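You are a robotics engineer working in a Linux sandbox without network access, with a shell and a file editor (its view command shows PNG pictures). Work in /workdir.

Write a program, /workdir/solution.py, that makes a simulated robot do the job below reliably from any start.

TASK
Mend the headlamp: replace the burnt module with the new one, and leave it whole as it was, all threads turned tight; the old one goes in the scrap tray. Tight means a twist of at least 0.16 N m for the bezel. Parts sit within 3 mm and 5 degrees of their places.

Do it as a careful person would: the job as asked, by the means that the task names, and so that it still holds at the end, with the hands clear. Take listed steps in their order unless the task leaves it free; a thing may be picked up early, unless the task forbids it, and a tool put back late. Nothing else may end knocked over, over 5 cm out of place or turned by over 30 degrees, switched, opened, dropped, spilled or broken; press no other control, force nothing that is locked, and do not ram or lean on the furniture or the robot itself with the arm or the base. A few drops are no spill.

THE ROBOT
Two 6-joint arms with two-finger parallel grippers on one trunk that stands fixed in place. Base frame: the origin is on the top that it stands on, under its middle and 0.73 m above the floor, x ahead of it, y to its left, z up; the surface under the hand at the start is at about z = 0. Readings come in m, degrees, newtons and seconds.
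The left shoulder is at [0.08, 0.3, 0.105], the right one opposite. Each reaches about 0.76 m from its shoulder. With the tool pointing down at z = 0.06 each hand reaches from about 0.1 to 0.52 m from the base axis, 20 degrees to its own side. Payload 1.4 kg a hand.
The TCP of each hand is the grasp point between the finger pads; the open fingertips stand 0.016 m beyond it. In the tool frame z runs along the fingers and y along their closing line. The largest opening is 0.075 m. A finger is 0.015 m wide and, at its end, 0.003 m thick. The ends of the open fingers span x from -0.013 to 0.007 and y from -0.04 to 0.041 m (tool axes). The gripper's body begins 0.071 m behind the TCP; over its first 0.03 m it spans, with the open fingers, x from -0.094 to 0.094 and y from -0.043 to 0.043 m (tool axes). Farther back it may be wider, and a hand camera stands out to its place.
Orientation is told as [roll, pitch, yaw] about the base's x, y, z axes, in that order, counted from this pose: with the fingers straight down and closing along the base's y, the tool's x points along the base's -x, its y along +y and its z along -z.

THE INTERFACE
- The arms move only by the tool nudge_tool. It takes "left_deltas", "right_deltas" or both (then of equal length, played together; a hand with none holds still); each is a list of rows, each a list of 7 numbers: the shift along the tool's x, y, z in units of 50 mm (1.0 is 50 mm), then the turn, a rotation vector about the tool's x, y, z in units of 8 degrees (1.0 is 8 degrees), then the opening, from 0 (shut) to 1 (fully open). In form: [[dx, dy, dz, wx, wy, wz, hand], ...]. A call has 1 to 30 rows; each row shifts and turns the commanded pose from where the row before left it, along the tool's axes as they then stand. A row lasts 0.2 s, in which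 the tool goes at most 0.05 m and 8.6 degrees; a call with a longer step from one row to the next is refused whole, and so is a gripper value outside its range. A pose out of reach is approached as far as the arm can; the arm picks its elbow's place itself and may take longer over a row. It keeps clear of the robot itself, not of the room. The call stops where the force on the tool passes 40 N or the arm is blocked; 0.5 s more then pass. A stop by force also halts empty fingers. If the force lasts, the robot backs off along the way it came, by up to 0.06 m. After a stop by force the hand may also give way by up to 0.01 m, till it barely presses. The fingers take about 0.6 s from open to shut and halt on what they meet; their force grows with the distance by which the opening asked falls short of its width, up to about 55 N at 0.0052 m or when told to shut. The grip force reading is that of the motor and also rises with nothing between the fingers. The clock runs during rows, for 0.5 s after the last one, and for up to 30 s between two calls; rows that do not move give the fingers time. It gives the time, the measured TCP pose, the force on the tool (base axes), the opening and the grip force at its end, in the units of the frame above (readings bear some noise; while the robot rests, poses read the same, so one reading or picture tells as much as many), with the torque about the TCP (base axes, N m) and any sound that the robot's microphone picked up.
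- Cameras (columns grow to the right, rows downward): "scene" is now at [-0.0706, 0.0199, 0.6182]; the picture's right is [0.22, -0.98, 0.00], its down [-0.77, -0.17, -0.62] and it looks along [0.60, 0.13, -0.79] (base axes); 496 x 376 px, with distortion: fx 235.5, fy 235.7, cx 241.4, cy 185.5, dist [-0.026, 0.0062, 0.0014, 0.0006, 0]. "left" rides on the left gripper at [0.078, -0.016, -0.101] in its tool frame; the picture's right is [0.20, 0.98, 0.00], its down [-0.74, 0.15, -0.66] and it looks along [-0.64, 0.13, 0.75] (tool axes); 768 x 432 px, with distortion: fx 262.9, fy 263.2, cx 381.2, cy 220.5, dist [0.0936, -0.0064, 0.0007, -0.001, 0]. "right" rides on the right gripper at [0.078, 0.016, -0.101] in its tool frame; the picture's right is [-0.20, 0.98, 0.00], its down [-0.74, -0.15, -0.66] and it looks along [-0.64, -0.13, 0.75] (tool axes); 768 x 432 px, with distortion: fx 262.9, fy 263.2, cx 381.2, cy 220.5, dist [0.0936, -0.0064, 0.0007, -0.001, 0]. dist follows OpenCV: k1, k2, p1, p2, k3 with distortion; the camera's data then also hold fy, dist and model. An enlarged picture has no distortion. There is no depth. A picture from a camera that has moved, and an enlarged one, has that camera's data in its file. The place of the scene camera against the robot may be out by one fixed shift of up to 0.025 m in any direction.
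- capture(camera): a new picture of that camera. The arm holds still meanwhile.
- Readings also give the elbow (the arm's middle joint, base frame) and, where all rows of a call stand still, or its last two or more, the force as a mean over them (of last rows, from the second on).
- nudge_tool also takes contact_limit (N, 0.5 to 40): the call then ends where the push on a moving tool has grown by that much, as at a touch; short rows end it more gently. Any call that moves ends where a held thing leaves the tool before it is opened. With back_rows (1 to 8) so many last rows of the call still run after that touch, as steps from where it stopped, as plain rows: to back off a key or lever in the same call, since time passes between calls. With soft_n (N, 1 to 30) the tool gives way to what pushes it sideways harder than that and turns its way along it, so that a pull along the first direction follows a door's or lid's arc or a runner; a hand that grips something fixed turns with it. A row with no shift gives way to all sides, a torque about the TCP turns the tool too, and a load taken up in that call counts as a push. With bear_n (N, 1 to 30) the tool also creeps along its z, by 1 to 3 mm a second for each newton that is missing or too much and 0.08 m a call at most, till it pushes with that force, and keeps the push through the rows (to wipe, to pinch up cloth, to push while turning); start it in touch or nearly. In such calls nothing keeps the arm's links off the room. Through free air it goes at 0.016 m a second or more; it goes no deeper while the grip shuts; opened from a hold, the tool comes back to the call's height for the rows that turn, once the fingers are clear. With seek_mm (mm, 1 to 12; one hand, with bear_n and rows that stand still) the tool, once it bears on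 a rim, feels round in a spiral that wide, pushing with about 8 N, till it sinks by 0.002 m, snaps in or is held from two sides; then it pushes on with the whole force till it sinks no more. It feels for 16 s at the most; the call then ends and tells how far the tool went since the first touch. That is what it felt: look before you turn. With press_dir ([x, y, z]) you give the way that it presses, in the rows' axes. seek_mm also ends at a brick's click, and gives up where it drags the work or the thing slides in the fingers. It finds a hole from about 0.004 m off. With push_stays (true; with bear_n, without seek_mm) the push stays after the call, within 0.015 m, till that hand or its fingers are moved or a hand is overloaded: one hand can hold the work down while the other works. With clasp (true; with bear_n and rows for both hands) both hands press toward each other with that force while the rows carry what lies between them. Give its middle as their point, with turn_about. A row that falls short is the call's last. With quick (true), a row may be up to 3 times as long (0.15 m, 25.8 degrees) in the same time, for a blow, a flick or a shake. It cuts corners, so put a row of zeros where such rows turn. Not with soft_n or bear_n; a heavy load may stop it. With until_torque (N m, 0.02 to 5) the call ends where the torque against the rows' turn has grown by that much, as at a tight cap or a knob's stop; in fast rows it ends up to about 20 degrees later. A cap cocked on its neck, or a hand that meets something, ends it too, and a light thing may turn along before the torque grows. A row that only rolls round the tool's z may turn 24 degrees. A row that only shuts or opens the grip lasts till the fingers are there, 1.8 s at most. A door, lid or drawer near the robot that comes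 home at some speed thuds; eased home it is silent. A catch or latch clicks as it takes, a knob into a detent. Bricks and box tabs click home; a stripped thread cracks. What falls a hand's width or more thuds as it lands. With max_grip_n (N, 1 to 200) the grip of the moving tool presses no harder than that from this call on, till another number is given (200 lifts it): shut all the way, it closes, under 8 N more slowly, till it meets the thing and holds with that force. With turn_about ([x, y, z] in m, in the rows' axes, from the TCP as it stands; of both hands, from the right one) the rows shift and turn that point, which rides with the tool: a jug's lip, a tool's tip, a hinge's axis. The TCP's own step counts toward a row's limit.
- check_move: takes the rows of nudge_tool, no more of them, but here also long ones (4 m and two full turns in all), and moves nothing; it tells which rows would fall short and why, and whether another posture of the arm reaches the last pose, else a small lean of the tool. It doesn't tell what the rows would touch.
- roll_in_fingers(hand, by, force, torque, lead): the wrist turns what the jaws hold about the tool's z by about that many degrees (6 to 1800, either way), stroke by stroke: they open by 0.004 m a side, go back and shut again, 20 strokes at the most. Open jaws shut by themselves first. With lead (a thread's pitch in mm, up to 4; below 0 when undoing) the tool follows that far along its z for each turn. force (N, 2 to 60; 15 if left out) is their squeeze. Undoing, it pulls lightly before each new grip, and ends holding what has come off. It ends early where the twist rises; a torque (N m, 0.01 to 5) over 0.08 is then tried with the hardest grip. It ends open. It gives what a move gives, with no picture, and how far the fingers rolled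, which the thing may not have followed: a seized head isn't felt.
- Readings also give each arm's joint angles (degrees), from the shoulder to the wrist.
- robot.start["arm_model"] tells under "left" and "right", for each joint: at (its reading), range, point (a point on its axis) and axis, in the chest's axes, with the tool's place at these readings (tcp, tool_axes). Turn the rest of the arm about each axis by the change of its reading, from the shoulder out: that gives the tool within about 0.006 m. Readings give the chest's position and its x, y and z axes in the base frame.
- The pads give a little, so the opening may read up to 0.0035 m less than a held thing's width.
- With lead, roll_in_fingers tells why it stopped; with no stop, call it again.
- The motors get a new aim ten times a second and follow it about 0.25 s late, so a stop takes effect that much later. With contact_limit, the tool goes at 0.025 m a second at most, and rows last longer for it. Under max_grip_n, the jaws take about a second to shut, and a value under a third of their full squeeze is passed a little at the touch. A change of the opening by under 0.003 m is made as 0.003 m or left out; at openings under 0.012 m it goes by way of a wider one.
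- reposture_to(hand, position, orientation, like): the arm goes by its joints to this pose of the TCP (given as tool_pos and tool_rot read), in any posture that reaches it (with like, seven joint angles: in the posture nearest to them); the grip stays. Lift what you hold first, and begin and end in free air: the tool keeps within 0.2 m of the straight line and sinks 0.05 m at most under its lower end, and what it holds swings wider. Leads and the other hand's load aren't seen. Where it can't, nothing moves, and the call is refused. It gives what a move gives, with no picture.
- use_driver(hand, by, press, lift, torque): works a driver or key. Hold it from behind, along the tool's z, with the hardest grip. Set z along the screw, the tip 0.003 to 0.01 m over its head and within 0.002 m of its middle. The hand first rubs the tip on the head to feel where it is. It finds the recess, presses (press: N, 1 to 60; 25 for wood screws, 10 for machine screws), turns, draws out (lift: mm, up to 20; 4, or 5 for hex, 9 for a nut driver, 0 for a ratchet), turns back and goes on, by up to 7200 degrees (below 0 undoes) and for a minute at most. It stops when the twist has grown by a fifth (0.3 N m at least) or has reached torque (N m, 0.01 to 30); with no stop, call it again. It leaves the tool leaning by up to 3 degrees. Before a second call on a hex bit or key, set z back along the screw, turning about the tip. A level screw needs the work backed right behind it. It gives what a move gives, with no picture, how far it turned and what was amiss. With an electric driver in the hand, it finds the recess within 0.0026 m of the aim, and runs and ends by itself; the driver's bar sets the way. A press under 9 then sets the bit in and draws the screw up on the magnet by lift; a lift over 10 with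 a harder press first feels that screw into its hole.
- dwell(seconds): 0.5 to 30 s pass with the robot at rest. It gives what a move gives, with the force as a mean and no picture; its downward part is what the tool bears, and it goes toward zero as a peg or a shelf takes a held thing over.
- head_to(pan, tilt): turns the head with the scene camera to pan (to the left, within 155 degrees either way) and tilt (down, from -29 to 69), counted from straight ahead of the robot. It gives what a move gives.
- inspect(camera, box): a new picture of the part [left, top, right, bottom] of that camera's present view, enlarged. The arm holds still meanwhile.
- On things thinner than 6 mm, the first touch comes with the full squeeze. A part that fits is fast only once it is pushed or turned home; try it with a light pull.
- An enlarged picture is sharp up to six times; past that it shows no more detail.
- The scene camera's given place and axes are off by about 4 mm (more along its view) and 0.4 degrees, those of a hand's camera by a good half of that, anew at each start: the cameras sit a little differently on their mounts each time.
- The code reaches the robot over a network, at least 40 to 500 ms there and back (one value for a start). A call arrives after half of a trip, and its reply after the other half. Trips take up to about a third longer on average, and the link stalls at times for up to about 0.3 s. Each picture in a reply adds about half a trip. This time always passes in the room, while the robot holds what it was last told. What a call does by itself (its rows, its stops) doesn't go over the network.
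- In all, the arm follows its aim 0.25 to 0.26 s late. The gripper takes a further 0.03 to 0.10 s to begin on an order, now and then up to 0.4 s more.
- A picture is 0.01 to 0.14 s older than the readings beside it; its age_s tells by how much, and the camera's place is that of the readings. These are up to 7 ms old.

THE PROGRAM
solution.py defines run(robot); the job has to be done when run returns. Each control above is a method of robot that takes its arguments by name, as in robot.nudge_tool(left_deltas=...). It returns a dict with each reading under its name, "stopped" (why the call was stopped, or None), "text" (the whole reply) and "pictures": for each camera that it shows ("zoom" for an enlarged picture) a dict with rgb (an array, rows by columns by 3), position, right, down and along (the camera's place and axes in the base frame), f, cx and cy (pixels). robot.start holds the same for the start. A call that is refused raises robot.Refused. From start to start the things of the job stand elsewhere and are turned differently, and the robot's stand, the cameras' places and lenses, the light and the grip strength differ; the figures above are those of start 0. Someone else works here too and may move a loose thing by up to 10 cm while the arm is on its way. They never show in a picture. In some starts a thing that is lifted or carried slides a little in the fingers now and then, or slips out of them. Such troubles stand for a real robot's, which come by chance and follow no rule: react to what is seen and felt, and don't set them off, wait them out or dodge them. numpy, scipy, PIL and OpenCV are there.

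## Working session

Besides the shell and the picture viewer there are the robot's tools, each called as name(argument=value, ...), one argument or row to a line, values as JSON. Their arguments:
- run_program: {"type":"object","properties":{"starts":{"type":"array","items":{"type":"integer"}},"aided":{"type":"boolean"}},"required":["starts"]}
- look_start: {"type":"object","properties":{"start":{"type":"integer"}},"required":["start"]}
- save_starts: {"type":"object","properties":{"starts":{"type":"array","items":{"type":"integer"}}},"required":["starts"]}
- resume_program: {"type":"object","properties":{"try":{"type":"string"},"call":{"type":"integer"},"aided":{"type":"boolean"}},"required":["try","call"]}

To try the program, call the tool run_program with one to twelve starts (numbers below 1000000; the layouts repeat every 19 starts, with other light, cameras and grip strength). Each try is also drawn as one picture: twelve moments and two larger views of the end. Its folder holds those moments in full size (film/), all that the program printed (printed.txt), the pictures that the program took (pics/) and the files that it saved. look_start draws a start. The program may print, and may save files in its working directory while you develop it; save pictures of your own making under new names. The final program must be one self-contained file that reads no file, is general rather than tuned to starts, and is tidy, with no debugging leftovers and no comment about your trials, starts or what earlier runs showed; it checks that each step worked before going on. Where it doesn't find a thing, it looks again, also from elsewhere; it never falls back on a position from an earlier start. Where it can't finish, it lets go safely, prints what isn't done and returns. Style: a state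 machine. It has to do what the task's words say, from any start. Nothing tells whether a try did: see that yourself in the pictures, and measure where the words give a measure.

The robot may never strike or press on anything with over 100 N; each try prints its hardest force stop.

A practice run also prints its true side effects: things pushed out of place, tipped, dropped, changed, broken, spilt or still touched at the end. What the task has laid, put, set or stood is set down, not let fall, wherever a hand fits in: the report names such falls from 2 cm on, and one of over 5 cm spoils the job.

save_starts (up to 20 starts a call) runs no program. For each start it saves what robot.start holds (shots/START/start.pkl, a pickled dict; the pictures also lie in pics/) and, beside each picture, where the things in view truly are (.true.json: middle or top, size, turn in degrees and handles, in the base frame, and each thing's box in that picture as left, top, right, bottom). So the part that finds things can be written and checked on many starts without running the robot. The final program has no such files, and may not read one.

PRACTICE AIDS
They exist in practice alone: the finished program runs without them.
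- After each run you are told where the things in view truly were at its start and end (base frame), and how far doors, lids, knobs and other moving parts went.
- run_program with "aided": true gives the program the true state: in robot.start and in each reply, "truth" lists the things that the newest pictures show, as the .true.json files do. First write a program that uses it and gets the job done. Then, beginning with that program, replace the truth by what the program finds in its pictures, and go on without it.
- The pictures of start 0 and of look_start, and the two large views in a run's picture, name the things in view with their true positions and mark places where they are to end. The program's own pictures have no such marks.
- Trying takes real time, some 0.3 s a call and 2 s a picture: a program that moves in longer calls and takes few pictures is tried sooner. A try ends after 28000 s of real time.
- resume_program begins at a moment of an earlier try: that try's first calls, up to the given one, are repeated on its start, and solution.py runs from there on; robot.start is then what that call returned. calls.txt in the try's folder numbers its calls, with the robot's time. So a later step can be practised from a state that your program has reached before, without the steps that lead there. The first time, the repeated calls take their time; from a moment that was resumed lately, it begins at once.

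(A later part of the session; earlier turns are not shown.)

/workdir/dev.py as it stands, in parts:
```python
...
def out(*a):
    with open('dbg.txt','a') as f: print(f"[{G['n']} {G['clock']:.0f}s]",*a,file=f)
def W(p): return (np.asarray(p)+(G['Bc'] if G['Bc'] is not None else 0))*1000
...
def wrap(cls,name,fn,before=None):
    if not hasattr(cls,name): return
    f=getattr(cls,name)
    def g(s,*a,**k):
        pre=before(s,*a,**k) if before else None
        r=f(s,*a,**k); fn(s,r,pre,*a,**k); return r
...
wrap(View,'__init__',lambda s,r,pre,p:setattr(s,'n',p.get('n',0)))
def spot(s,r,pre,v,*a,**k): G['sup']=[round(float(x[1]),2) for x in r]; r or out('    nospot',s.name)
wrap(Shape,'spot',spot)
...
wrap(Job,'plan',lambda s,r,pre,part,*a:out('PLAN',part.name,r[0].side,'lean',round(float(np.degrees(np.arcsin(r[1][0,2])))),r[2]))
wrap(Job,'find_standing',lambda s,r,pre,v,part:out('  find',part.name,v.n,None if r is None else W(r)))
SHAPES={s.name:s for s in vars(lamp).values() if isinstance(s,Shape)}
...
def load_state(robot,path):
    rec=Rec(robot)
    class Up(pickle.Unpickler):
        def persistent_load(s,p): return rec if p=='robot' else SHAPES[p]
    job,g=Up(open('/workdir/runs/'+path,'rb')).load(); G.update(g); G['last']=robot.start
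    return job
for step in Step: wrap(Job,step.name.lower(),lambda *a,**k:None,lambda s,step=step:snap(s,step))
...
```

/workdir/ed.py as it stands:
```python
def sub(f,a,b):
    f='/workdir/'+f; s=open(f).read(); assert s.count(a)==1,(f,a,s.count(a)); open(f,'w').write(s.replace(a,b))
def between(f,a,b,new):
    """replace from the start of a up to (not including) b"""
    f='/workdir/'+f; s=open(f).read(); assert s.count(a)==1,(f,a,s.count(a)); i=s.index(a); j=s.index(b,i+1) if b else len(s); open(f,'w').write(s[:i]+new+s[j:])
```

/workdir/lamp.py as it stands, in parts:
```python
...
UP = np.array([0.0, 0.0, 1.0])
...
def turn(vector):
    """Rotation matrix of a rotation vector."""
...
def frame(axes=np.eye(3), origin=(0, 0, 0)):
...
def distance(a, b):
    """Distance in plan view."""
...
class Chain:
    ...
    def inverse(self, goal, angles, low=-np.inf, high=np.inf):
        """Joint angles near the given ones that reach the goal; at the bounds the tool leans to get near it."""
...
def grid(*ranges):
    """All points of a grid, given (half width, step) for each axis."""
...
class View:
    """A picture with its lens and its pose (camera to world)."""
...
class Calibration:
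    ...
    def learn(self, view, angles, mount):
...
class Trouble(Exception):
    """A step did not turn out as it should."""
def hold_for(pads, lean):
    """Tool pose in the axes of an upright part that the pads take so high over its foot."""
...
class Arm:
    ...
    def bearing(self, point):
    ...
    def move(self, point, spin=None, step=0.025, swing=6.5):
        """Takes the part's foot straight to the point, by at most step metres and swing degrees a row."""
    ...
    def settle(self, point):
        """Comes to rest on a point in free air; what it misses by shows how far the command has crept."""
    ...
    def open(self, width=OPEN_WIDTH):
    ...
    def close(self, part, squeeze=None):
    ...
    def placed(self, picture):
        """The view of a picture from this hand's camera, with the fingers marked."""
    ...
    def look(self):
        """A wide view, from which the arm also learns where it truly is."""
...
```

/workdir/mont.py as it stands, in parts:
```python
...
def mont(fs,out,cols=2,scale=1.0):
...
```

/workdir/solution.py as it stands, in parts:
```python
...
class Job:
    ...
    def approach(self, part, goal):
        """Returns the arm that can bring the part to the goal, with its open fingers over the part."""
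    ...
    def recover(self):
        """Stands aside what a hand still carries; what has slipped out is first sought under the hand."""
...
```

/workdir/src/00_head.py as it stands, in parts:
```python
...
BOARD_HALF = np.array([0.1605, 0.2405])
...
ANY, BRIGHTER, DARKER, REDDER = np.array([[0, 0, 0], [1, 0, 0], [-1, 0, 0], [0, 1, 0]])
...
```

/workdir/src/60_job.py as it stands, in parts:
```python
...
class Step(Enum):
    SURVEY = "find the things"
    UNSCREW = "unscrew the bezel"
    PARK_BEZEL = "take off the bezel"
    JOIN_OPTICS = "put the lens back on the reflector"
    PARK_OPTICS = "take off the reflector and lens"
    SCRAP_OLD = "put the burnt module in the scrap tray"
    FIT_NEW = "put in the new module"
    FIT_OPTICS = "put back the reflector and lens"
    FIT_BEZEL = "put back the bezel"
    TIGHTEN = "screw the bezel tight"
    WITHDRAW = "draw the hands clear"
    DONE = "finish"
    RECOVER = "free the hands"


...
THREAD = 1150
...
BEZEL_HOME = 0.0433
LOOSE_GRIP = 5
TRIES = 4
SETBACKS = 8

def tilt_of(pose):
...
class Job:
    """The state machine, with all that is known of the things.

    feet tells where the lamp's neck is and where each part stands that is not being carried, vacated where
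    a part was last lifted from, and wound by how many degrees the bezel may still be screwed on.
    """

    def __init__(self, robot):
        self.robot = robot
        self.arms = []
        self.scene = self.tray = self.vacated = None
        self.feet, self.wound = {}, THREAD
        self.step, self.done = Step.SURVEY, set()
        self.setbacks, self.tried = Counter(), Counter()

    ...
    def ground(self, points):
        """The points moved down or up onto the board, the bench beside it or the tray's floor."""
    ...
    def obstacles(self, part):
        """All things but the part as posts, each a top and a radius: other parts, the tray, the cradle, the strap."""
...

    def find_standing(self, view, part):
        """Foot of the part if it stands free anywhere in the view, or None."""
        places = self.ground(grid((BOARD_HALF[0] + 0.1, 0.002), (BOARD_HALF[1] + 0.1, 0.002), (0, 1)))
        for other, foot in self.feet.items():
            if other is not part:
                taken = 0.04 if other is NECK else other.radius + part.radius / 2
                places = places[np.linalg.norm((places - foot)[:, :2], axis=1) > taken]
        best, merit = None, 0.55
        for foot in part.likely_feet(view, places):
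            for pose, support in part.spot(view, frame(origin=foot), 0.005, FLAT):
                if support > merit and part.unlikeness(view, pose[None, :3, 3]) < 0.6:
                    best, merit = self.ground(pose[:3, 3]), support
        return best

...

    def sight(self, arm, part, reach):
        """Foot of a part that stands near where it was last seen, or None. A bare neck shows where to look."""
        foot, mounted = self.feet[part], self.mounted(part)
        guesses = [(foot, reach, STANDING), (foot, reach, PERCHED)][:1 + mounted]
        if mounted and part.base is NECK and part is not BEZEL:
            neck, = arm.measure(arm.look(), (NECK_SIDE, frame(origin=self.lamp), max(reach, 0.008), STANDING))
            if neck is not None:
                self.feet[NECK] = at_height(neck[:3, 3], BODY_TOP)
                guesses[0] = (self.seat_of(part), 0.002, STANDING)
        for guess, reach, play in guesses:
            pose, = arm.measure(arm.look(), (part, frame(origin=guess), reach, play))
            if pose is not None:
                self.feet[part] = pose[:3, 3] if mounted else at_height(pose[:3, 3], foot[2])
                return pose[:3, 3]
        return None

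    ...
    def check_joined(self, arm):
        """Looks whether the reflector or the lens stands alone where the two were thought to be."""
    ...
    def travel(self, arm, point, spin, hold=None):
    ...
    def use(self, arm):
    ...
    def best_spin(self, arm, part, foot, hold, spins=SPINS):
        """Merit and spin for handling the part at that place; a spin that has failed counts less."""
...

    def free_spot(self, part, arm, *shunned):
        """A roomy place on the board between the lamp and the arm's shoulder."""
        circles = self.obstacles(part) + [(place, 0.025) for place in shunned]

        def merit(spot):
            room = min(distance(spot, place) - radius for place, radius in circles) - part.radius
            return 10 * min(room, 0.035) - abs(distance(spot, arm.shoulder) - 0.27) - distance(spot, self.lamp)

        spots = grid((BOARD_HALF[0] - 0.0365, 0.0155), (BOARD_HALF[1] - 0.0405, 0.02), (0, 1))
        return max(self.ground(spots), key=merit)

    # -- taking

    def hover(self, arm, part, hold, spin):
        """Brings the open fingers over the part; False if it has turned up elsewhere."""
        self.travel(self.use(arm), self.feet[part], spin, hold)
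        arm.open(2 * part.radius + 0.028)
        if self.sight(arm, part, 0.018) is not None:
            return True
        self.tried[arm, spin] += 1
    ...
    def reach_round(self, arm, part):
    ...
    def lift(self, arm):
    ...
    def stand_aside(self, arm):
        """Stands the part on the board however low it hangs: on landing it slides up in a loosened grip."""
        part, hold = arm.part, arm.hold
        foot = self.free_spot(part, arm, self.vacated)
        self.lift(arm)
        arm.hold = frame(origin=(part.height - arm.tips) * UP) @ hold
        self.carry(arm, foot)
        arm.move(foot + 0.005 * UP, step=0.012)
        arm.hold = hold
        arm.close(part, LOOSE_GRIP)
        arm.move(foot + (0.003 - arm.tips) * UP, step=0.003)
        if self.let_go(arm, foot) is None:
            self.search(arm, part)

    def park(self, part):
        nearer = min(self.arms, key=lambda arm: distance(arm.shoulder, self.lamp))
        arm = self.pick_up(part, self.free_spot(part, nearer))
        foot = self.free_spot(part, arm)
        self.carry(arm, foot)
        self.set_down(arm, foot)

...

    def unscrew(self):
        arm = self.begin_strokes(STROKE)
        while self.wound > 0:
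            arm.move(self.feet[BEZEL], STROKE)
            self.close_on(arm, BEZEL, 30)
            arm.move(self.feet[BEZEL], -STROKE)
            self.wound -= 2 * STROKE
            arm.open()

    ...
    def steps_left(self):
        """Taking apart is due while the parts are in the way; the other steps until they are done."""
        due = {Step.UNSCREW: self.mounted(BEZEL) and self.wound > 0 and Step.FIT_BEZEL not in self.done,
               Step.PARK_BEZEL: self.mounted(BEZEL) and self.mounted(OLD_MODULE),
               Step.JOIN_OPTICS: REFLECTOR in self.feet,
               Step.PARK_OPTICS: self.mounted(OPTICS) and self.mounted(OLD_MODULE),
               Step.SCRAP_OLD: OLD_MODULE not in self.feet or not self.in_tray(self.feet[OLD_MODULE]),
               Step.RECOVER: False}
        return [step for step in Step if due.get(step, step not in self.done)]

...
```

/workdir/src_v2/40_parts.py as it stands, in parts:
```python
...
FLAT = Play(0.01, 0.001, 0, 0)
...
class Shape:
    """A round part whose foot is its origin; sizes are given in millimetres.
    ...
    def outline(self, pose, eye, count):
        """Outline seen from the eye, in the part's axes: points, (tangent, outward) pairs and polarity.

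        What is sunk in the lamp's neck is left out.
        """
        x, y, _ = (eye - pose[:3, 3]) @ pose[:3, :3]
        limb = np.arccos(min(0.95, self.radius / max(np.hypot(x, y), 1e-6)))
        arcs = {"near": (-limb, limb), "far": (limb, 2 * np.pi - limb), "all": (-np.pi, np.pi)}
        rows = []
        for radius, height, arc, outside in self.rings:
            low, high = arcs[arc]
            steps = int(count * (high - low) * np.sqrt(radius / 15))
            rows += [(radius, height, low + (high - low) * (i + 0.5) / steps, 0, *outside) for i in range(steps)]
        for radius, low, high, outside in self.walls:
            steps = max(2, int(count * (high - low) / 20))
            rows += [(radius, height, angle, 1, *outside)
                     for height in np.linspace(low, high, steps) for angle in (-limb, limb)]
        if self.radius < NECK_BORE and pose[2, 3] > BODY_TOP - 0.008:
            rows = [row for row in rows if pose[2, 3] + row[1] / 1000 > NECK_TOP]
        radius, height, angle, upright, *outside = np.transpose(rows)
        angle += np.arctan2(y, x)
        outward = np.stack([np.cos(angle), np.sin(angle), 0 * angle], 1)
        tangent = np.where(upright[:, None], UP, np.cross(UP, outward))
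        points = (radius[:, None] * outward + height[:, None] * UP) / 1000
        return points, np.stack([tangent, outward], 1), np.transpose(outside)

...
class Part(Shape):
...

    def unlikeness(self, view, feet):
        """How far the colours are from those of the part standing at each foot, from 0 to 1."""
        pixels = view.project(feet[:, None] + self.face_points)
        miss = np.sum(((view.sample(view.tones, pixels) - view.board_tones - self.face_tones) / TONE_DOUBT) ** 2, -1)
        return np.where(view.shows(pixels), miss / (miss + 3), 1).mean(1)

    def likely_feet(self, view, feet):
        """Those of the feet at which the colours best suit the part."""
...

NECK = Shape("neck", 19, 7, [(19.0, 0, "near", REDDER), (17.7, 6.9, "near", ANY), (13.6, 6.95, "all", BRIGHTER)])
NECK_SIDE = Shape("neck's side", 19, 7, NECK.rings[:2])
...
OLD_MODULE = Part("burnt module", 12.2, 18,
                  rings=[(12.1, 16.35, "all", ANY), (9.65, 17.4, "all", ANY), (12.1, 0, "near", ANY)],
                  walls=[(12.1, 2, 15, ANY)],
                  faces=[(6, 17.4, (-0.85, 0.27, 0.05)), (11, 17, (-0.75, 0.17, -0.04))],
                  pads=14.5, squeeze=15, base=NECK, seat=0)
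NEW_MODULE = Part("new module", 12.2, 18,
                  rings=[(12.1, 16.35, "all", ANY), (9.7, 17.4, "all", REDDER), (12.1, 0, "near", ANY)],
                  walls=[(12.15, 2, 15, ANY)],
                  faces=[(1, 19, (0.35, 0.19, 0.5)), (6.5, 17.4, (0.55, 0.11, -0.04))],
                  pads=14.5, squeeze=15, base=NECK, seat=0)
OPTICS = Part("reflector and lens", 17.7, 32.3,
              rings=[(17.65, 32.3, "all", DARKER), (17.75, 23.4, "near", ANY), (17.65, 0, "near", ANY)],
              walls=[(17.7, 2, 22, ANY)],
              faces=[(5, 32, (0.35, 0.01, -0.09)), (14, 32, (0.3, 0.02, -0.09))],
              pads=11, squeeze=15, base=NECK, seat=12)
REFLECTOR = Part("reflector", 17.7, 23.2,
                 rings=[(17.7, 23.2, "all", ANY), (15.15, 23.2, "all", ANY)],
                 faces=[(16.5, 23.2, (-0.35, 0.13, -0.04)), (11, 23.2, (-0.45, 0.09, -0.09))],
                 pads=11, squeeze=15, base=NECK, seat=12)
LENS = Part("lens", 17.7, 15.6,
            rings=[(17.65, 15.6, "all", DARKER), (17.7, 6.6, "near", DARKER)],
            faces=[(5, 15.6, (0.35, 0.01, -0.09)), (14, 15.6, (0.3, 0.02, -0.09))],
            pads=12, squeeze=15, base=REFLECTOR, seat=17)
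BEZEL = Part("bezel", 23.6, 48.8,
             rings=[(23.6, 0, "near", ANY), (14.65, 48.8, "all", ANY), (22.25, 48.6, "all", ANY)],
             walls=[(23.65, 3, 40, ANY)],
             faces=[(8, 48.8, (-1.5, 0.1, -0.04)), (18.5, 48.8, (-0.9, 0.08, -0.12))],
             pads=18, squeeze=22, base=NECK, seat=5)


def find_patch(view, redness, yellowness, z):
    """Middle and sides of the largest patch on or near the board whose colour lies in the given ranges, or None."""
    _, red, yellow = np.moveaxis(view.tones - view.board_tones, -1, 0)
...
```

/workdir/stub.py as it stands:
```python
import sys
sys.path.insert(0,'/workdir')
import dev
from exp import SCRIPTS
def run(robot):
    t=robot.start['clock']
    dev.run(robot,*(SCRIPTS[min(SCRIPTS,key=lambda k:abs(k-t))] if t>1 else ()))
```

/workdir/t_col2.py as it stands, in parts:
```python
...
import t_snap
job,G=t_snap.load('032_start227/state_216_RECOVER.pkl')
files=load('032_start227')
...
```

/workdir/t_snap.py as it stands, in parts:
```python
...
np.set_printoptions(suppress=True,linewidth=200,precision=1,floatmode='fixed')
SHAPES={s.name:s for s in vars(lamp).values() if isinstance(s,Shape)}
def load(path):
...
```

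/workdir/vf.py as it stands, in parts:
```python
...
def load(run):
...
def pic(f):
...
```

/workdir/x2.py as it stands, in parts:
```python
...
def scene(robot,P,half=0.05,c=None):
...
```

View /workdir/pics/m.png

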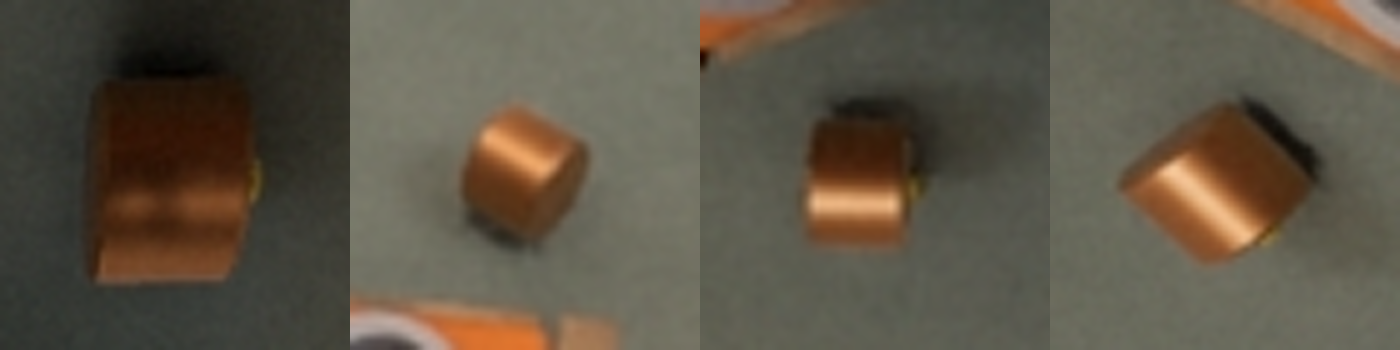

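```bash
cd /workdir && python3 - <<'E'
from ed import *
J='src/60_job.py'; P='src/40_parts.py'
sub(P,'''        x, y, _ = (eye - pose[:3, 3]) @ pose[:3, :3]
''','''        x, y, z = (eye - pose[:3, 3]) @ pose[:3, :3]
''')
sub(P,'''            low, high = arcs[arc]
''','''            low, high = arcs[arc if arc != "end" else "far" if 1000 * z / height > 1 else "near"]
''')
sub(P,'''    def unlikeness(self, view, feet):''','''    def postures(self, foot):
        """The poses in which the part may rest on that place."""
        return [frame(origin=foot)]

    def unlikeness(self, view, feet):''')
sub(P,'''NECK = Shape("neck"''','''class Toppled(Part):
    """A part on its side or on its head, seen as a plain cylinder of the given tones; its origin is its middle."""

    def __init__(self, part, tones):
        radius, half = 1000 * part.radius, 500 * part.height
        super().__init__("toppled " + part.name, radius, 2 * half,
                         rings=[(radius, -half, "end", ANY), (radius, half, "end", ANY)],
                         walls=[(radius, 1 - half, half - 1, ANY)],
                         faces=[(radius / 2, radius, tones)], pads=0, squeeze=0, base=None, seat=0)

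    def middle(self, tilt):
        """Height of the middle when the part touches down with its axis so many degrees from the vertical."""
        return self.radius * np.sin(np.radians(tilt)) + self.height / 2 * np.cos(np.radians(tilt))

    def postures(self, foot):
        return [frame(turn(np.radians(heading) * UP) @ turn([0, np.radians(tilt), 0]), foot + self.middle(tilt) * UP)
                for tilt, heading in [(0, 0), *((90, heading) for heading in range(0, 180, 10))]]


NECK = Shape("neck"''')
sub(P,'''             pads=18, squeeze=22, base=NECK, seat=5)
''','''             pads=18, squeeze=22, base=NECK, seat=5)
TOPPLED = {part: Toppled(part, tones) for part, tones in (
    (OLD_MODULE, (-1.0, 0.15, -0.05)), (NEW_MODULE, (-0.2, 0.6, 0.33)), (OPTICS, (0.1, 0.03, -0.08)),
    (REFLECTOR, (-0.3, 0.1, -0.05)), (LENS, (0.3, 0.02, -0.09)), (BEZEL, (-1.1, 0.08, -0.1)))}
''')
sub(J,'''    UNSCREW = "unscrew the bezel"
''','''    RIGHT = "stand up what has toppled"
    UNSCREW = "unscrew the bezel"
''')
sub(J,"LOOSE_GRIP = 5\n","LOOSE_GRIP = 5\nTUMBLE = 33\n")
sub(J,'''    feet tells where the lamp's neck is and where each part stands that is not being carried, vacated where
    a part was last lifted from, and wound by how many degrees the bezel may still be screwed on.
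''','''    feet tells where the lamp's neck is and where each part is that is not being carried, toppled the poses of
    those that do not stand upright, vacated where a part was last lifted from, and wound by how many degrees
    the bezel may still be screwed on.
''')
sub(J,"self.feet, self.wound = {}, THREAD","self.feet, self.toppled, self.wound = {}, {}, THREAD")
between(J,"    def find_standing(self","    def sight(self",'''    def find(self, view, part, shape):
        """Pose of the part, in that shape, if it rests free anywhere in the view, or None."""
        places = self.ground(grid((BOARD_HALF[0] + 0.1, 0.002), (BOARD_HALF[1] + 0.1, 0.002), (0, 1)))
        for other, foot in self.feet.items():
            if other is not part:
                taken = 0.04 if other is NECK else other.radius + part.radius / 2
                places = places[np.linalg.norm((places - foot)[:, :2], axis=1) > taken]
        best, merit = None, 0.55
        for foot in shape.likely_feet(view, places):
            for posture in shape.postures(foot):
                for pose, support in shape.spot(view, posture, 0.005, FLAT):
                    if support > merit and shape.unlikeness(view, self.ground(pose[None, :3, 3])) < 0.6:
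                        best, merit = pose, support
        return best

    def find_toppled(self, view, part):
        pose = self.find(view, part, TOPPLED[part])
        if pose is not None:
            self.feet[part], self.toppled[part] = self.ground(pose[:3, 3]), pose
        return pose is not None

    def search(self, arm, part):
        """Finds a part that is not where it was, first from where the hand is."""
        self.toppled.pop(part, None)
        if part is OPTICS:
            self.check_joined(arm)
        views = []
        for view in itertools.chain([arm.look()], self.views()):
            pose = self.find(view, part, part)
            if pose is not None:
                self.feet[part] = self.ground(pose[:3, 3])
                return
            views.append(view)
        toppled = any(self.find_toppled(view, part) for view in views)
        raise Trouble(f"the {part.name} " + ("has toppled" if toppled else "is nowhere to be seen"))

''')
between(J,"    def free_spot(self","    # -- taking",'''    def plan_tumble(self, part):
        """The arm, its lean and its spin with which the fingers best close across a toppled part."""
        foot, pose, options = self.feet[part], self.toppled[part], []
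        for arm, lean in itertools.product(self.arms, (TUMBLE, TUMBLE / 2, 0)):
            spins = (np.degrees(arm.bearing(foot) - np.arctan2(pose[1, 2], pose[0, 2])) + [0, 180]) % 360 - 180
            merit, spin = self.best_spin(arm, part, foot, hold_for(pose[2, 3] - foot[2], lean), spins)
            options.append((merit + lean / 15 - 3 * distance(arm.shoulder, foot), arm, lean, spin))
        return max(options, key=lambda option: option[0])[1:]

    def free_spots(self, part, arm, *shunned):
        """Places on the board, first the roomy ones between the lamp and the arm's shoulder."""
        circles = self.obstacles(part) + [(place, 0.025) for place in shunned]

        def merit(spot):
            room = min(distance(spot, place) - radius for place, radius in circles) - part.radius
            return 10 * min(room, 0.035) - abs(distance(spot, arm.shoulder) - 0.27) - distance(spot, self.lamp)

        spots = grid((BOARD_HALF[0] - 0.0365, 0.0155), (BOARD_HALF[1] - 0.0405, 0.02), (0, 1))
        return sorted(self.ground(spots), key=merit, reverse=True)

''')
sub(J,"self.free_spot(part, arm, self.vacated)","self.free_spots(part, arm, self.vacated)[0]")
sub(J,"self.free_spot(part, nearer))","self.free_spots(part, nearer)[0])")
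sub(J,"foot = self.free_spot(part, arm)\n","foot = self.free_spots(part, arm)[0]\n")
sub(J,'''    def unscrew(self):''','''    def right(self):
        """Turns a toppled part on by a quarter and sets it down where there is room for the next."""
        part = next(iter(self.toppled))
        for closer_look in (True, False):
            arm, lean, spin = self.plan_tumble(part)
            pads = self.toppled[part][2, 3] - self.feet[part][2]
            self.travel(self.use(arm), self.feet[part], spin, hold_for(pads, lean))
            arm.open(2 * part.radius + 0.028)
            if closer_look and not self.find_toppled(arm.look(), part):
                return self.search(arm, part)
        self.reach_round(arm, part)
        arm.settle(self.feet[part])
        arm.close(part)
        self.vacated, pose = self.feet.pop(part), self.toppled.pop(part)
        self.lift(arm)
        hold = hold_for(pads, -TUMBLE)
        (_, spin), spot = max(((self.best_spin(arm, part, spot, hold, (70, -70)), spot)
                               for spot in self.free_spots(part, arm)[:60]), key=lambda option: option[0])
        self.travel(arm, spot, spin)
        self.travel(arm, spot, spin, hold)
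        foot = spot + (TOPPLED[part].middle(abs(tilt_of(pose) - lean - TUMBLE)) - pads) * UP
        arm.move(foot + 0.01 * UP, step=0.012)
        arm.move(foot - 0.001 * UP, step=0.002)
        self.feet[part] = spot
        arm.open(2 * part.radius + 0.016)
        self.travel(arm, spot, spin, hold_for(pads, 0))
        self.search(arm, part)

    def unscrew(self):''')
sub(J,'''        due = {Step.UNSCREW:''','''        due = {Step.RIGHT: bool(self.toppled),
               Step.UNSCREW:''')
sub('dev.py','''wrap(Job,'find_standing',lambda s,r,pre,v,part:out('  find',part.name,v.n,None if r is None else W(r)))''',
'''wrap(Job,'find',lambda s,r,pre,v,part,shape:out('  find',shape.name,v.n,None if r is None else (W(r[:3,3]),r[:3,2].round(2))))
wrap(Job,'plan_tumble',lambda s,r,pre,part:out('PLAN',part.name,r[0].side,'tumble',*r[1:]))''')
sub('dev.py','''SHAPES={s.name:s for s in vars(lamp).values() if isinstance(s,Shape)}''','''SHAPES={s.name:s for s in [*vars(lamp).values(),*TOPPLED.values()] if isinstance(s,Shape)}''')
sub('dev.py','''; r or out('    nospot',s.name)''','''; r or isinstance(s,Toppled) or out('    nospot',s.name)''')
sub('dev.py',"G['last']=robot.start\n","G['last']=robot.start; job.__dict__.setdefault('toppled',{})\n")
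E
python3 build.py; cat > t_top.py <<'E'
from vf import *
import t_snap,time
job,G=t_snap.load('032_start227/state_216_RECOVER.pkl'); job.toppled={}
files=load('032_start227')
print(G['truth']['new module'],G['Bc'])
for n in (200,203):
    v=View(pic(files[n]))
    if n==203: v.pose=job.scene.pose
    else:
        j,_=t_snap.load('032_start227/state_196_FIT_NEW.pkl'); a=j.arms[0]
        import pickle
        v.pose=a.calibration.base@v.told
        a.angles=a.chain.inverse(v.told@np.linalg.inv(a.told_mount),a.angles); a.width=.052; a.calibration.learn(v,a.angles,a.mount); v=a.placed(pic(files[n]))
    t=time.time(); p=job.find(v,NEW_MODULE,TOPPLED[NEW_MODULE]); print(n,None if p is None else ((p[:3,3]+G['Bc'])*1000,p[:3,2]*100),time.time()-t)
    if p is not None: print(job.find_toppled(v,NEW_MODULE),[ (x.side if hasattr(x,'side') else x) for x in job.plan_tumble(NEW_MODULE)],TOPPLED[NEW_MODULE].spot(v,p,0.001,FLAT)[0][1])
E
python3 t_top.py
```

```text
(0.396, 0.028, 0.008, 90) [0.4 0.1 0.0]
200 (array([397.5,  26.5,  24.2]), array([50.0, 86.6,  0.0])) 0.20311212539672852
True ['right', 33, np.float64(-14.345824670106538)] 0.8038773128881106
203 (array([395.5,  26.5,  24.2]), array([-94.0,  34.2,   0.0])) 0.15733909606933594
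True ['left', 33, np.float64(-19.3045578669915)] 0.8543484299080752
```

```bash
cd /workdir && cat > exp.py <<'E'
from dev import *
def stand_up(job,part,first=None,rounds=5):
    for i in range(rounds):
        try:
            if i==0 and first: first()
            elif part in job.toppled: job.right()
            else: return
            if part not in job.toppled: out('STANDS',part.name); return
        except Trouble: job.recover()
def topple(job,part):
    def first():
        job.approach(part,job.feet[part])
        job.toppled[part]=frame(origin=job.feet[part]+part.height/2*UP)
        f=job.find_toppled; job.find_toppled=lambda v,p:(job.__dict__.pop('find_toppled'),True)[1]
        job.right()
    out('######## TOPPLE',part.name); stand_up(job,part,first)
def s227(job):
    stand_up(job,NEW_MODULE,lambda:job.search(job.arms[0],NEW_MODULE))
    topple(job,BEZEL); topple(job,OPTICS)
SCRIPTS={286:('032_start227/state_196_FIT_NEW.pkl',s227)}
E
cp stub.py solution.py; sed -n 194,198p runs/032_start227/calls.txt
```

```text
194 282.6 s nudge_tool
195 285.2 s nudge_tool
196 286.4 s nudge_tool
197 287.5 s nudge_tool
198 288.5 s nudge_tool
```

resume_program(
  try="032_start227",
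  call=196,
  aided=true,
)

```text
start 227: the program ran to its end; ended at 501 s after 117 calls; force stops 0; side effects: none; picture: runs/034_start227/film.png
truly, at the start (base frame, m): new module middle [0.394, 0.005, 0.023], turned 124.0 degrees; lens middle [0.32, 0.05, 0.08], turned -90.0 degrees; bezel middle [0.32, 0.05, 0.067], turned -90.0 degrees; scrap tray top [0.415, 0.235, 0.016], turned -90.0 degrees; scrap tray middle [0.415, 0.235, 0.022], turned -90.0 degrees; headlamp board middle [0.365, 0.05, 0.012], turned -90.0 degrees; headlamp body middle [0.319, 0.05, 0.031], turned -90.0 degrees; headlamp leaflet middle [0.633, 0.05, 0.133], turned -90.0 degrees
truly, at the end (base frame, m): new module middle [0.245, -0.121, 0.023], turned -4.0 degrees; bezel middle [0.241, 0.13, 0.036], turned -30.0 degrees; burnt module middle [0.416, 0.236, 0.027], turned -54.0 degrees; scrap tray top [0.415, 0.235, 0.016], turned -90.0 degrees; headlamp body middle [0.319, 0.05, 0.031], turned -89.0 degrees; headlamp board middle [0.365, 0.05, 0.012], turned -90.0 degrees; scrap tray middle [0.415, 0.235, 0.022], turned -90.0 degrees; headlamp leaflet middle [0.633, 0.05, 0.133], turned -90.0 degrees
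^^^^^^^
  File "/workdir/dev.py", line 69, in <lambda>
    for step in Step: wrap(Job,step.name.lower(),lambda *a,**k:None,lambda s,step=step:snap(s,step))
                                                                                       ~~~~^^^^^^^^
  File "/workdir/dev.py", line 62, in snap
    Pk(open(f"state_{G['n']}_{step.name}.pkl",'wb')).dump((job,{k:G[k] for k in ('n','truth','Bc','clock')}))
    ~~~~~~~~~~~~~~~~~~~~~~~~~~~~~~~~~~~~~~~~~~~~~~~~~~~~~^^^^^^^^^^^^^^^^^^^^^^^^^^^^^^^^^^^^^^^^^^^^^^^^^^^^
AttributeError: Can't get local object 'topple.<locals>.first.<locals>.<lambda>'
```

```bash
cd /workdir; ./sh.sh 034_start227 0 | grep -v nospot | sed -e 's/ tw .* w / w /' | cut -c1-140 | head -130
```

```text
[0 286s] TRUTH new module [396.0 28.0 8.0] tilt 90 yaw 150.0
[0 286s] TRUTH lens [396.0 128.0 29.0] tilt 0 yaw -62.0
[0 286s] TRUTH bezel [241.0 130.0 12.0] tilt 0 yaw -30.0
[0 286s] TRUTH headlamp body [319.0 50.0 12.0] tilt 0 yaw -89.0
[0 286s] TRUTH scrap tray [415.0 235.0 12.0] tilt 0 yaw -90.0
[197 286s] find new module 197 None
[198 291s] move l foot [309.8 384.2 147.7] tilt 0.6 spin 0 err [-0.3 1.0 -2.3] F [-2.5, -0.7, -2.0] w 0.04
[199 291s] find new module 199 None
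[200 294s] move l foot [270.3 124.5 168.3] tilt 0.1 spin 0 err [-0.6 -3.0 -1.7] F [-1.8, 1.2, -2.1] w 0.04
[201 294s] find new module 201 None
[202 297s] move l foot [270.0 125.8 168.2] tilt 0.3 spin 60 err [-0.9 -1.6 -1.8] F [1.5, -1.6, -0.1] w 0.04
[203 297s] find new module 203 None
[204 302s] move l foot [269.3 127.5 168.5] tilt 0.2 spin -60 err [-1.7 0.1 -1.5] F [0.9, -2.3, 0.9] w 0.04
[205 302s] find new module 205 None
[206 305s] move l foot [309.9 384.0 149.4] tilt 0.7 spin 0 err [-0.2 0.8 -0.6] F [-2.1, -0.6, -2.4] w 0.04
[207 308s] move r foot [ 233.6 -108.5 166.1] tilt 0.3 spin 0 err [-2.8 -2.0 -3.9] F [-1.6, -3.1, -2.1] w 0.075
[208 308s] find new module 208 None
[209 311s] move r foot [ 236.2 -105.4 167.2] tilt 0.1 spin 60 err [-0.2 1.0 -2.8] F [1.5, 1.0, 2.2] w 0.075
[210 311s] find new module 210 None
[211 316s] move r foot [ 236.9 -105.6 167.7] tilt 0.3 spin -60 err [ 0.5 0.8 -2.3] F [1.2, 1.4, 0.2] w 0.075
[212 316s] find new module 212 None
[212 316s] find toppled new module 197 (array([395.5, 27.5, 24.2]), array([0.5, 0.9, 0.0]))
[212 316s] !!!! TROUBLE the new module has toppled
[212 316s] ===== RECOVER
[212 316s] ===== RIGHT
[212 316s] PLAN new module right tumble 33 -14.084047092393092
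[213 319s] move r foot [390.6 27.2 64.4] tilt 0.1 spin -14 err [-4.9 -0.3 -0.5] F [0.1, 0.2, 0.9] w 0.075
[214 320s] open r foot [390.2 27.0 63.3] tilt 0.2 spin -14 err [-5.2 -0.5 -1.7] F [-0.9, -0.4, 1.5] w 0.0521 0.0
[215 320s] find toppled new module 215 (array([395.5, 26.5, 24.2]), array([0.5, 0.9, 0.0]))
[215 320s] PLAN new module right tumble 33 -14.169711968577701
[216 321s] move r foot [387.3 26.0 61.1] tilt 0.5 spin -14 err [-2.5 -0.3 -3.8] F [1.7, 1.3, -0.2] w 0.0521
[217 322s] move r foot [390.1 23.2 60.7] tilt 0.5 spin -14 err [-5.2 -3.1 -4.2] F [-3.8, -2.1, -1.3] w 0.0521
[218 323s] open r foot [390.7 23.2 61.0] tilt 0.5 spin -14 err [-4.7 -3.1 -3.9] F [-1.9, -1.1, -0.7] w 0.0521 0.0
[219 324s] move r foot [391.3 25.2 58.1] tilt 0.4 spin -14 err [-4.1 -1.1 -2.9] F [0.7, 0.3, 2.4] w 0.0521
[220 326s] move r foot [392.1 25.5 8.2] tilt 0.4 spin -14 err [-3.2 -0.9 -3.8] F [0.7, 0.8, 1.2] w 0.0521
[221 328s] shake r foot [393.2 25.1 6.9] tilt 0.6 spin -14 err [-2.2 -1.2 -5.1] F [-0.4, -0.2, 0.2] w 0.0521
[222 331s] TRUTH new module [395.0 29.0 7.0] tilt 90 yaw 150.0
[222 331s] close r foot [392.7 25.3 7.0] tilt 0.6 spin -14 err [-2.6 -1.0 -5.0] F [-0.7, -0.8, -0.4] w 0.023 16.3
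[223 333s] TRUTH new module [392.0 26.0 69.0] tilt 90 yaw 150.0
[223 333s] move r foot [390.7 22.9 69.0] tilt 0.7 spin -14 err [-1.9 -2.2 -4.7] F [-0.5, 0.4, -1.8] w 0.023
[224 335s] TRUTH new module [391.0 25.0 71.0] tilt 90 yaw 150.0
[224 335s] move r foot [389.6 21.3 70.8] tilt 0.2 spin -14 err [-1.0 -1.6 -3.0] F [3.9, 2.9, 0.7] w 0.023
[225 337s] TRUTH new module [ 241.0 -128.0 75.0] tilt 90 yaw -154.0
[225 337s] move r foot [ 240.8 -131.2 73.2] tilt 0.3 spin -70 err [-0.2 -1.1 -0.6] F [0.4, 1.6, -1.3] w 0.023
[226 340s] TRUTH new module [ 239.0 -125.0 60.0] tilt 151 yaw -125.0
[226 340s] move r foot [ 239.5 -130.7 70.9] tilt 0.2 spin -70 err [-1.4 -0.7 -2.9] F [-0.7, -2.1, -0.2] w 0.023
[227 341s] TRUTH new module [ 239.0 -124.0 9.0] tilt 151 yaw -124.0
[227 341s] move r foot [ 239.5 -130.5 19.4] tilt 0.3 spin -70 err [-1.4 -0.5 -3.5] F [0.4, 0.4, 0.9] w 0.023
[228 343s] TRUTH new module [ 240.0 -126.0 7.0] tilt 152 yaw -124.0
[228 343s] move r foot [ 240.5 -132.5 16.9] tilt 0.6 spin -70 err [-0.6 -2.3 4.8] F [-0.2, 0.5, 4.5] w 0.023
[229 344s] TRUTH new module [ 235.0 -117.0 8.0] tilt 162 yaw -122.0
[229 344s] open r foot [ 240.7 -131.5 12.1] tilt 0.4 spin -70 err [-0.5 -1.4 0.0] F [0.6, 1.2, 0.3] w 0.0398 0.0
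[230 346s] move r foot [ 241.0 -131.4 63.7] tilt 0.2 spin -70 err [ 0.2 0.1 -1.3] F [-0.7, -1.0, -1.6] w 0.0398
[231 348s] move r foot [ 241.3 -129.2 64.3] tilt 0.4 spin -70 err [ 0.1 0.8 -1.3] F [1.7, 3.6, 0.9] w 0.0398
[232 348s] find new module 232 None
[233 353s] move r foot [ 309.5 -396.9 145.6] tilt 0.2 spin 0 err [-1.9 -0.1 -4.4] F [-3.0, 0.7, -3.0] w 0.0398
[234 353s] find new module 234 None
[235 356s] move l foot [270.2 126.4 168.0] tilt 0.5 spin 0 err [-0.8 -1.1 -2.0] F [-2.1, 2.6, -1.6] w 0.04
[236 356s] find new module 236 None
[237 359s] move l foot [270.4 127.1 168.5] tilt 0.3 spin 60 err [-0.6 -0.4 -1.5] F [1.7, -1.9, 2.4] w 0.04
[238 359s] find new module 238 None
[239 364s] move l foot [270.1 125.4 170.6] tilt 0.2 spin -60 err [-0.9 -2.0 0.6] F [2.0, -2.0, 0.4] w 0.04
[240 364s] find new module 240 None
[241 367s] move l foot [307.9 382.8 148.1] tilt 0.4 spin 0 err [-2.3 -0.3 -1.9] F [-2.0, -1.0, -0.8] w 0.04
[242 371s] move r foot [ 234.5 -108.8 168.5] tilt 0.5 spin 0 err [-1.9 -2.3 -1.5] F [-1.2, -3.5, -2.9] w 0.0398
[243 371s] find new module 243 None
[244 374s] move r foot [ 233.9 -107.5 167.2] tilt 0.1 spin 60 err [-2.4 -1.1 -2.8] F [0.1, 1.3, 1.1] w 0.0398
[245 374s] find new module 245 None
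[246 379s] move r foot [ 236.3 -107.2 168.9] tilt 0.4 spin -60 err [-0.1 -0.8 -1.1] F [2.0, 0.5, 1.7] w 0.0398
[247 379s] find new module 247 None
[247 379s] find toppled new module 232 (array([ 234.5, -119.5, 24.2]), array([-0.5, 0.9, 0.0]))
[247 379s] !!!! TROUBLE the new module has toppled
[247 379s] ===== RECOVER
[247 379s] ===== RIGHT
[247 379s] PLAN new module left tumble 33 -8.27893622290108
[248 385s] move r foot [ 311.2 -398.3 146.8] tilt 0.3 spin 0 err [-0.2 -1.4 -3.2] F [-1.2, 1.0, -1.0] w 0.0398
[249 389s] move l foot [ 232.6 -119.4 60.7] tilt 0.3 spin -8 err [-1.8 0.1 -4.2] F [-1.4, 2.7, -1.2] w 0.04
[250 390s] open l foot [ 232.5 -119.8 60.9] tilt 0.2 spin -8 err [-1.9 -0.4 -4.0] F [-0.8, 1.5, -0.8] w 0.0521 0.1
[251 390s] find toppled new module 251 (array([ 237.5, -124.5, 21.0]), array([0.0, 0.0, 1.0]))
[251 390s] PLAN new module right tumble 33 47.71274693449891
[252 391s] move l foot [ 234.1 -117.7 59.4] tilt 0.5 spin -8 err [-0.3 0.1 -5.5] F [2.1, -2.7, 1.3] w 0.0521
[253 396s] move l foot [310.0 384.3 148.3] tilt 0.5 spin 0 err [-0.1 1.2 -1.7] F [-4.1, -1.7, -2.7] w 0.0521
[254 399s] move r foot [ 235.2 -123.4 66.2] tilt 0.4 spin 48 err [-2.2 1.0 -1.9] F [0.1, -1.0, 1.1] w 0.0398
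[255 400s] open r foot [ 235.0 -123.6 64.4] tilt 0.2 spin 48 err [-2.4 0.8 -3.7] F [0.9, 1.0, 0.7] w 0.0518 0.0
[256 401s] move r foot [ 235.2 -125.3 59.4] tilt 0.2 spin 48 err [-2.2 -0.8 -5.0] F [0.5, 0.9, 1.2] w 0.0518
[257 403s] move r foot [ 236.2 -125.1 9.2] tilt 0.1 spin 48 err [-1.3 -0.6 -2.8] F [-3.3, -0.8, 5.6] w 0.0518
[258 406s] shake r foot [ 236.9 -124.0 9.7] tilt 0.2 spin 48 err [-0.6 0.5 -2.3] F [-0.4, -0.3, -0.4] w 0.0518
[259 408s] TRUTH new module [ 233.0 -123.0 8.0] tilt 162 yaw -123.0
[259 408s] close r foot [ 237.0 -124.2 9.7] tilt 0.2 spin 48 err [-0.5 0.3 -2.3] F [-0.7, 0.2, -0.1] w 0.023 14.7
[260 411s] TRUTH new module [ 232.0 -124.0 71.0] tilt 162 yaw -123.0
[260 411s] move r foot [ 236.6 -124.5 72.6] tilt 0.2 spin 48 err [-0.5 -0.3 -1.2] F [0.3, 0.1, -1.9] w 0.023
[261 416s] TRUTH new module [ 244.0 -114.0 70.0] tilt 163 yaw -4.0
[261 416s] move r foot [ 240.8 -111.4 70.4] tilt 0.5 spin -70 err [-0.2 -1.2 -3.4] F [-2.8, -1.6, -2.5] w 0.023
[262 416s] TRUTH new module [ 242.0 -116.0 71.0] tilt 163 yaw -4.0
[262 416s] move r foot [ 239.4 -113.2 71.5] tilt 0.4 spin -70 err [-1.4 -1.7 -2.2] F [3.2, 0.8, 0.3] w 0.023
[263 419s] TRUTH new module [ 239.0 -106.0 63.0] tilt 132 yaw 4.0
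[263 419s] move r foot [ 239.9 -109.6 70.8] tilt 0.5 spin -70 err [-0.9 0.4 -2.9] F [-0.4, -2.7, -0.7] w 0.023
[264 421s] TRUTH new module [ 238.0 -108.0 18.0] tilt 132 yaw 4.0
[264 421s] move r foot [ 239.0 -112.1 25.1] tilt 0.5 spin -70 err [-1.8 -2.1 -2.7] F [-0.4, -0.2, 1.6] w 0.023
[265 422s] TRUTH new module [ 238.0 -107.0 7.0] tilt 132 yaw 4.0
[265 422s] move r foot [ 238.4 -111.3 14.1] tilt 0.5 spin -70 err [-2.3 -1.3 -2.7] F [-0.1, 0.5, 1.8] w 0.023
[266 423s] TRUTH new module [ 245.0 -120.0 8.0] tilt 162 yaw -4.0
[266 423s] open r foot [ 238.9 -112.1 14.3] tilt 0.4 spin -70 err [-1.9 -2.0 -2.5] F [-0.2, 1.3, 2.2] w 0.0398 0.0
[267 425s] move r foot [ 237.5 -113.1 65.9] tilt 0.2 spin -70 err [-1.3 -1.1 -2.2] F [0.1, -0.4, -1.0] w 0.0398
[268 427s] move r foot [ 239.6 -110.5 68.1] tilt 0.3 spin -70 err [-1.5 -0.5 -0.7] F [1.7, 0.7, 1.1] w 0.0398
[269 427s] find new module 269 None
[270 433s] move r foot [ 308.8 -396.5 147.1] tilt 0.4 spin 0 err [-2.6 0.4 -2.9] F [-3.8, 0.9, -2.2] w 0.0398
[271 433s] find new module 271 None
[272 436s] move l foot [268.7 126.4 168.5] tilt 0.4 spin 0 err [-2.3 -1.1 -1.5] F [-2.9, 3.0, -1.7] w 0.0521
[273 436s] find new module 273 None
[274 439s] move l foot [269.6 127.5 170.0] tilt 0.1 spin 60 err [-1.3 0.0 0.0] F [1.1, 0.4, 1.9] w 0.0521
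[275 439s] find new module 275 None
[276 444s] move l foot [271.3 124.5 170.1] tilt 0.1 spin -60 err [ 0.3 -2.9 0.1] F [2.2, -2.1, 1.2] w 0.0521
[277 444s] find new module 277 None
[278 447s] move l foot [310.0 382.1 149.0] tilt 0.4 spin 0 err [-0.2 -1.0 -1.0] F [-2.9, -1.5, -1.3] w 0.0521
[279 450s] move r foot [ 234.5 -106.5 167.4] tilt 0.3 spin 0 err [-1.9 -0.0 -2.6] F [-2.3, -3.4, -2.5] w 0.0398
[280 450s] find new module 280 None
[281 454s] move r foot [ 233.2 -106.0 167.2] tilt 0.2 spin 60 err [-3.2 0.4 -2.8] F [2.2, 1.6, 2.6] w 0.0398
[282 454s] find new module 282 None
[283 458s] move r foot [ 234.1 -106.9 168.2] tilt 0.2 spin -60 err [-2.3 -0.5 -1.8] F [2.9, 3.4, 2.0] w 0.0398
[284 458s] find new module 284 None
[284 458s] find toppled new module 269 (array([ 244.5, -117.5, 21.0]), array([0.0, 0.0, 1.0]))
[284 458s] !!!! TROUBLE the new module has toppled
[284 458s] ===== RECOVER
[284 458s] ===== RIGHT
[284 458s] PLAN new module right tumble 33 47.608267631515616
[285 463s] move r foot [ 241.2 -117.6 64.2] tilt 0.5 spin 48 err [-3.2 0.1 -4.0] F [0.8, 1.4, 1.6] w 0.0398
[286 464s] open r foot [ 239.8 -119.7 61.7] tilt 1.2 spin 48 err [-4.4 -1.9 -6.4] F [-0.5, 0.4, 0.4] w 0.0518 0.1
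[287 464s] find toppled new module 287 (array([ 247.5, -121.5, 21.0]), array([0.0, 0.0, 1.0]))
[287 464s] PLAN new module right tumble 33 46.50897269180945
```

```bash
cd /workdir && ls runs/034_start227/pics | head -8; sed -n 1,3p runs/034_start227/calls.txt; python3 - <<'E'
from vf import *
files=load('034_start227'); print(sorted(files)[-30:])
mont([pic(files[n])['rgb'] for n in (215,232,251,287)],'pics/m.png',2)
E
```

```text
228_left.json
228_left.png
230_zoom.json
230_zoom.png
232_left.json
232_left.png
235_left.json
235_left.png
1 0.9 s nudge_tool
2 2.7 s nudge_tool
3 7.6 s nudge_tool
[197, 199, 201, 203, 205, 208, 210, 212, 215, 232, 234, 236, 238, 240, 243, 245, 247, 251, 269, 271, 273, 275, 277, 280, 282, 284, 287, 299, 312, 313]
```

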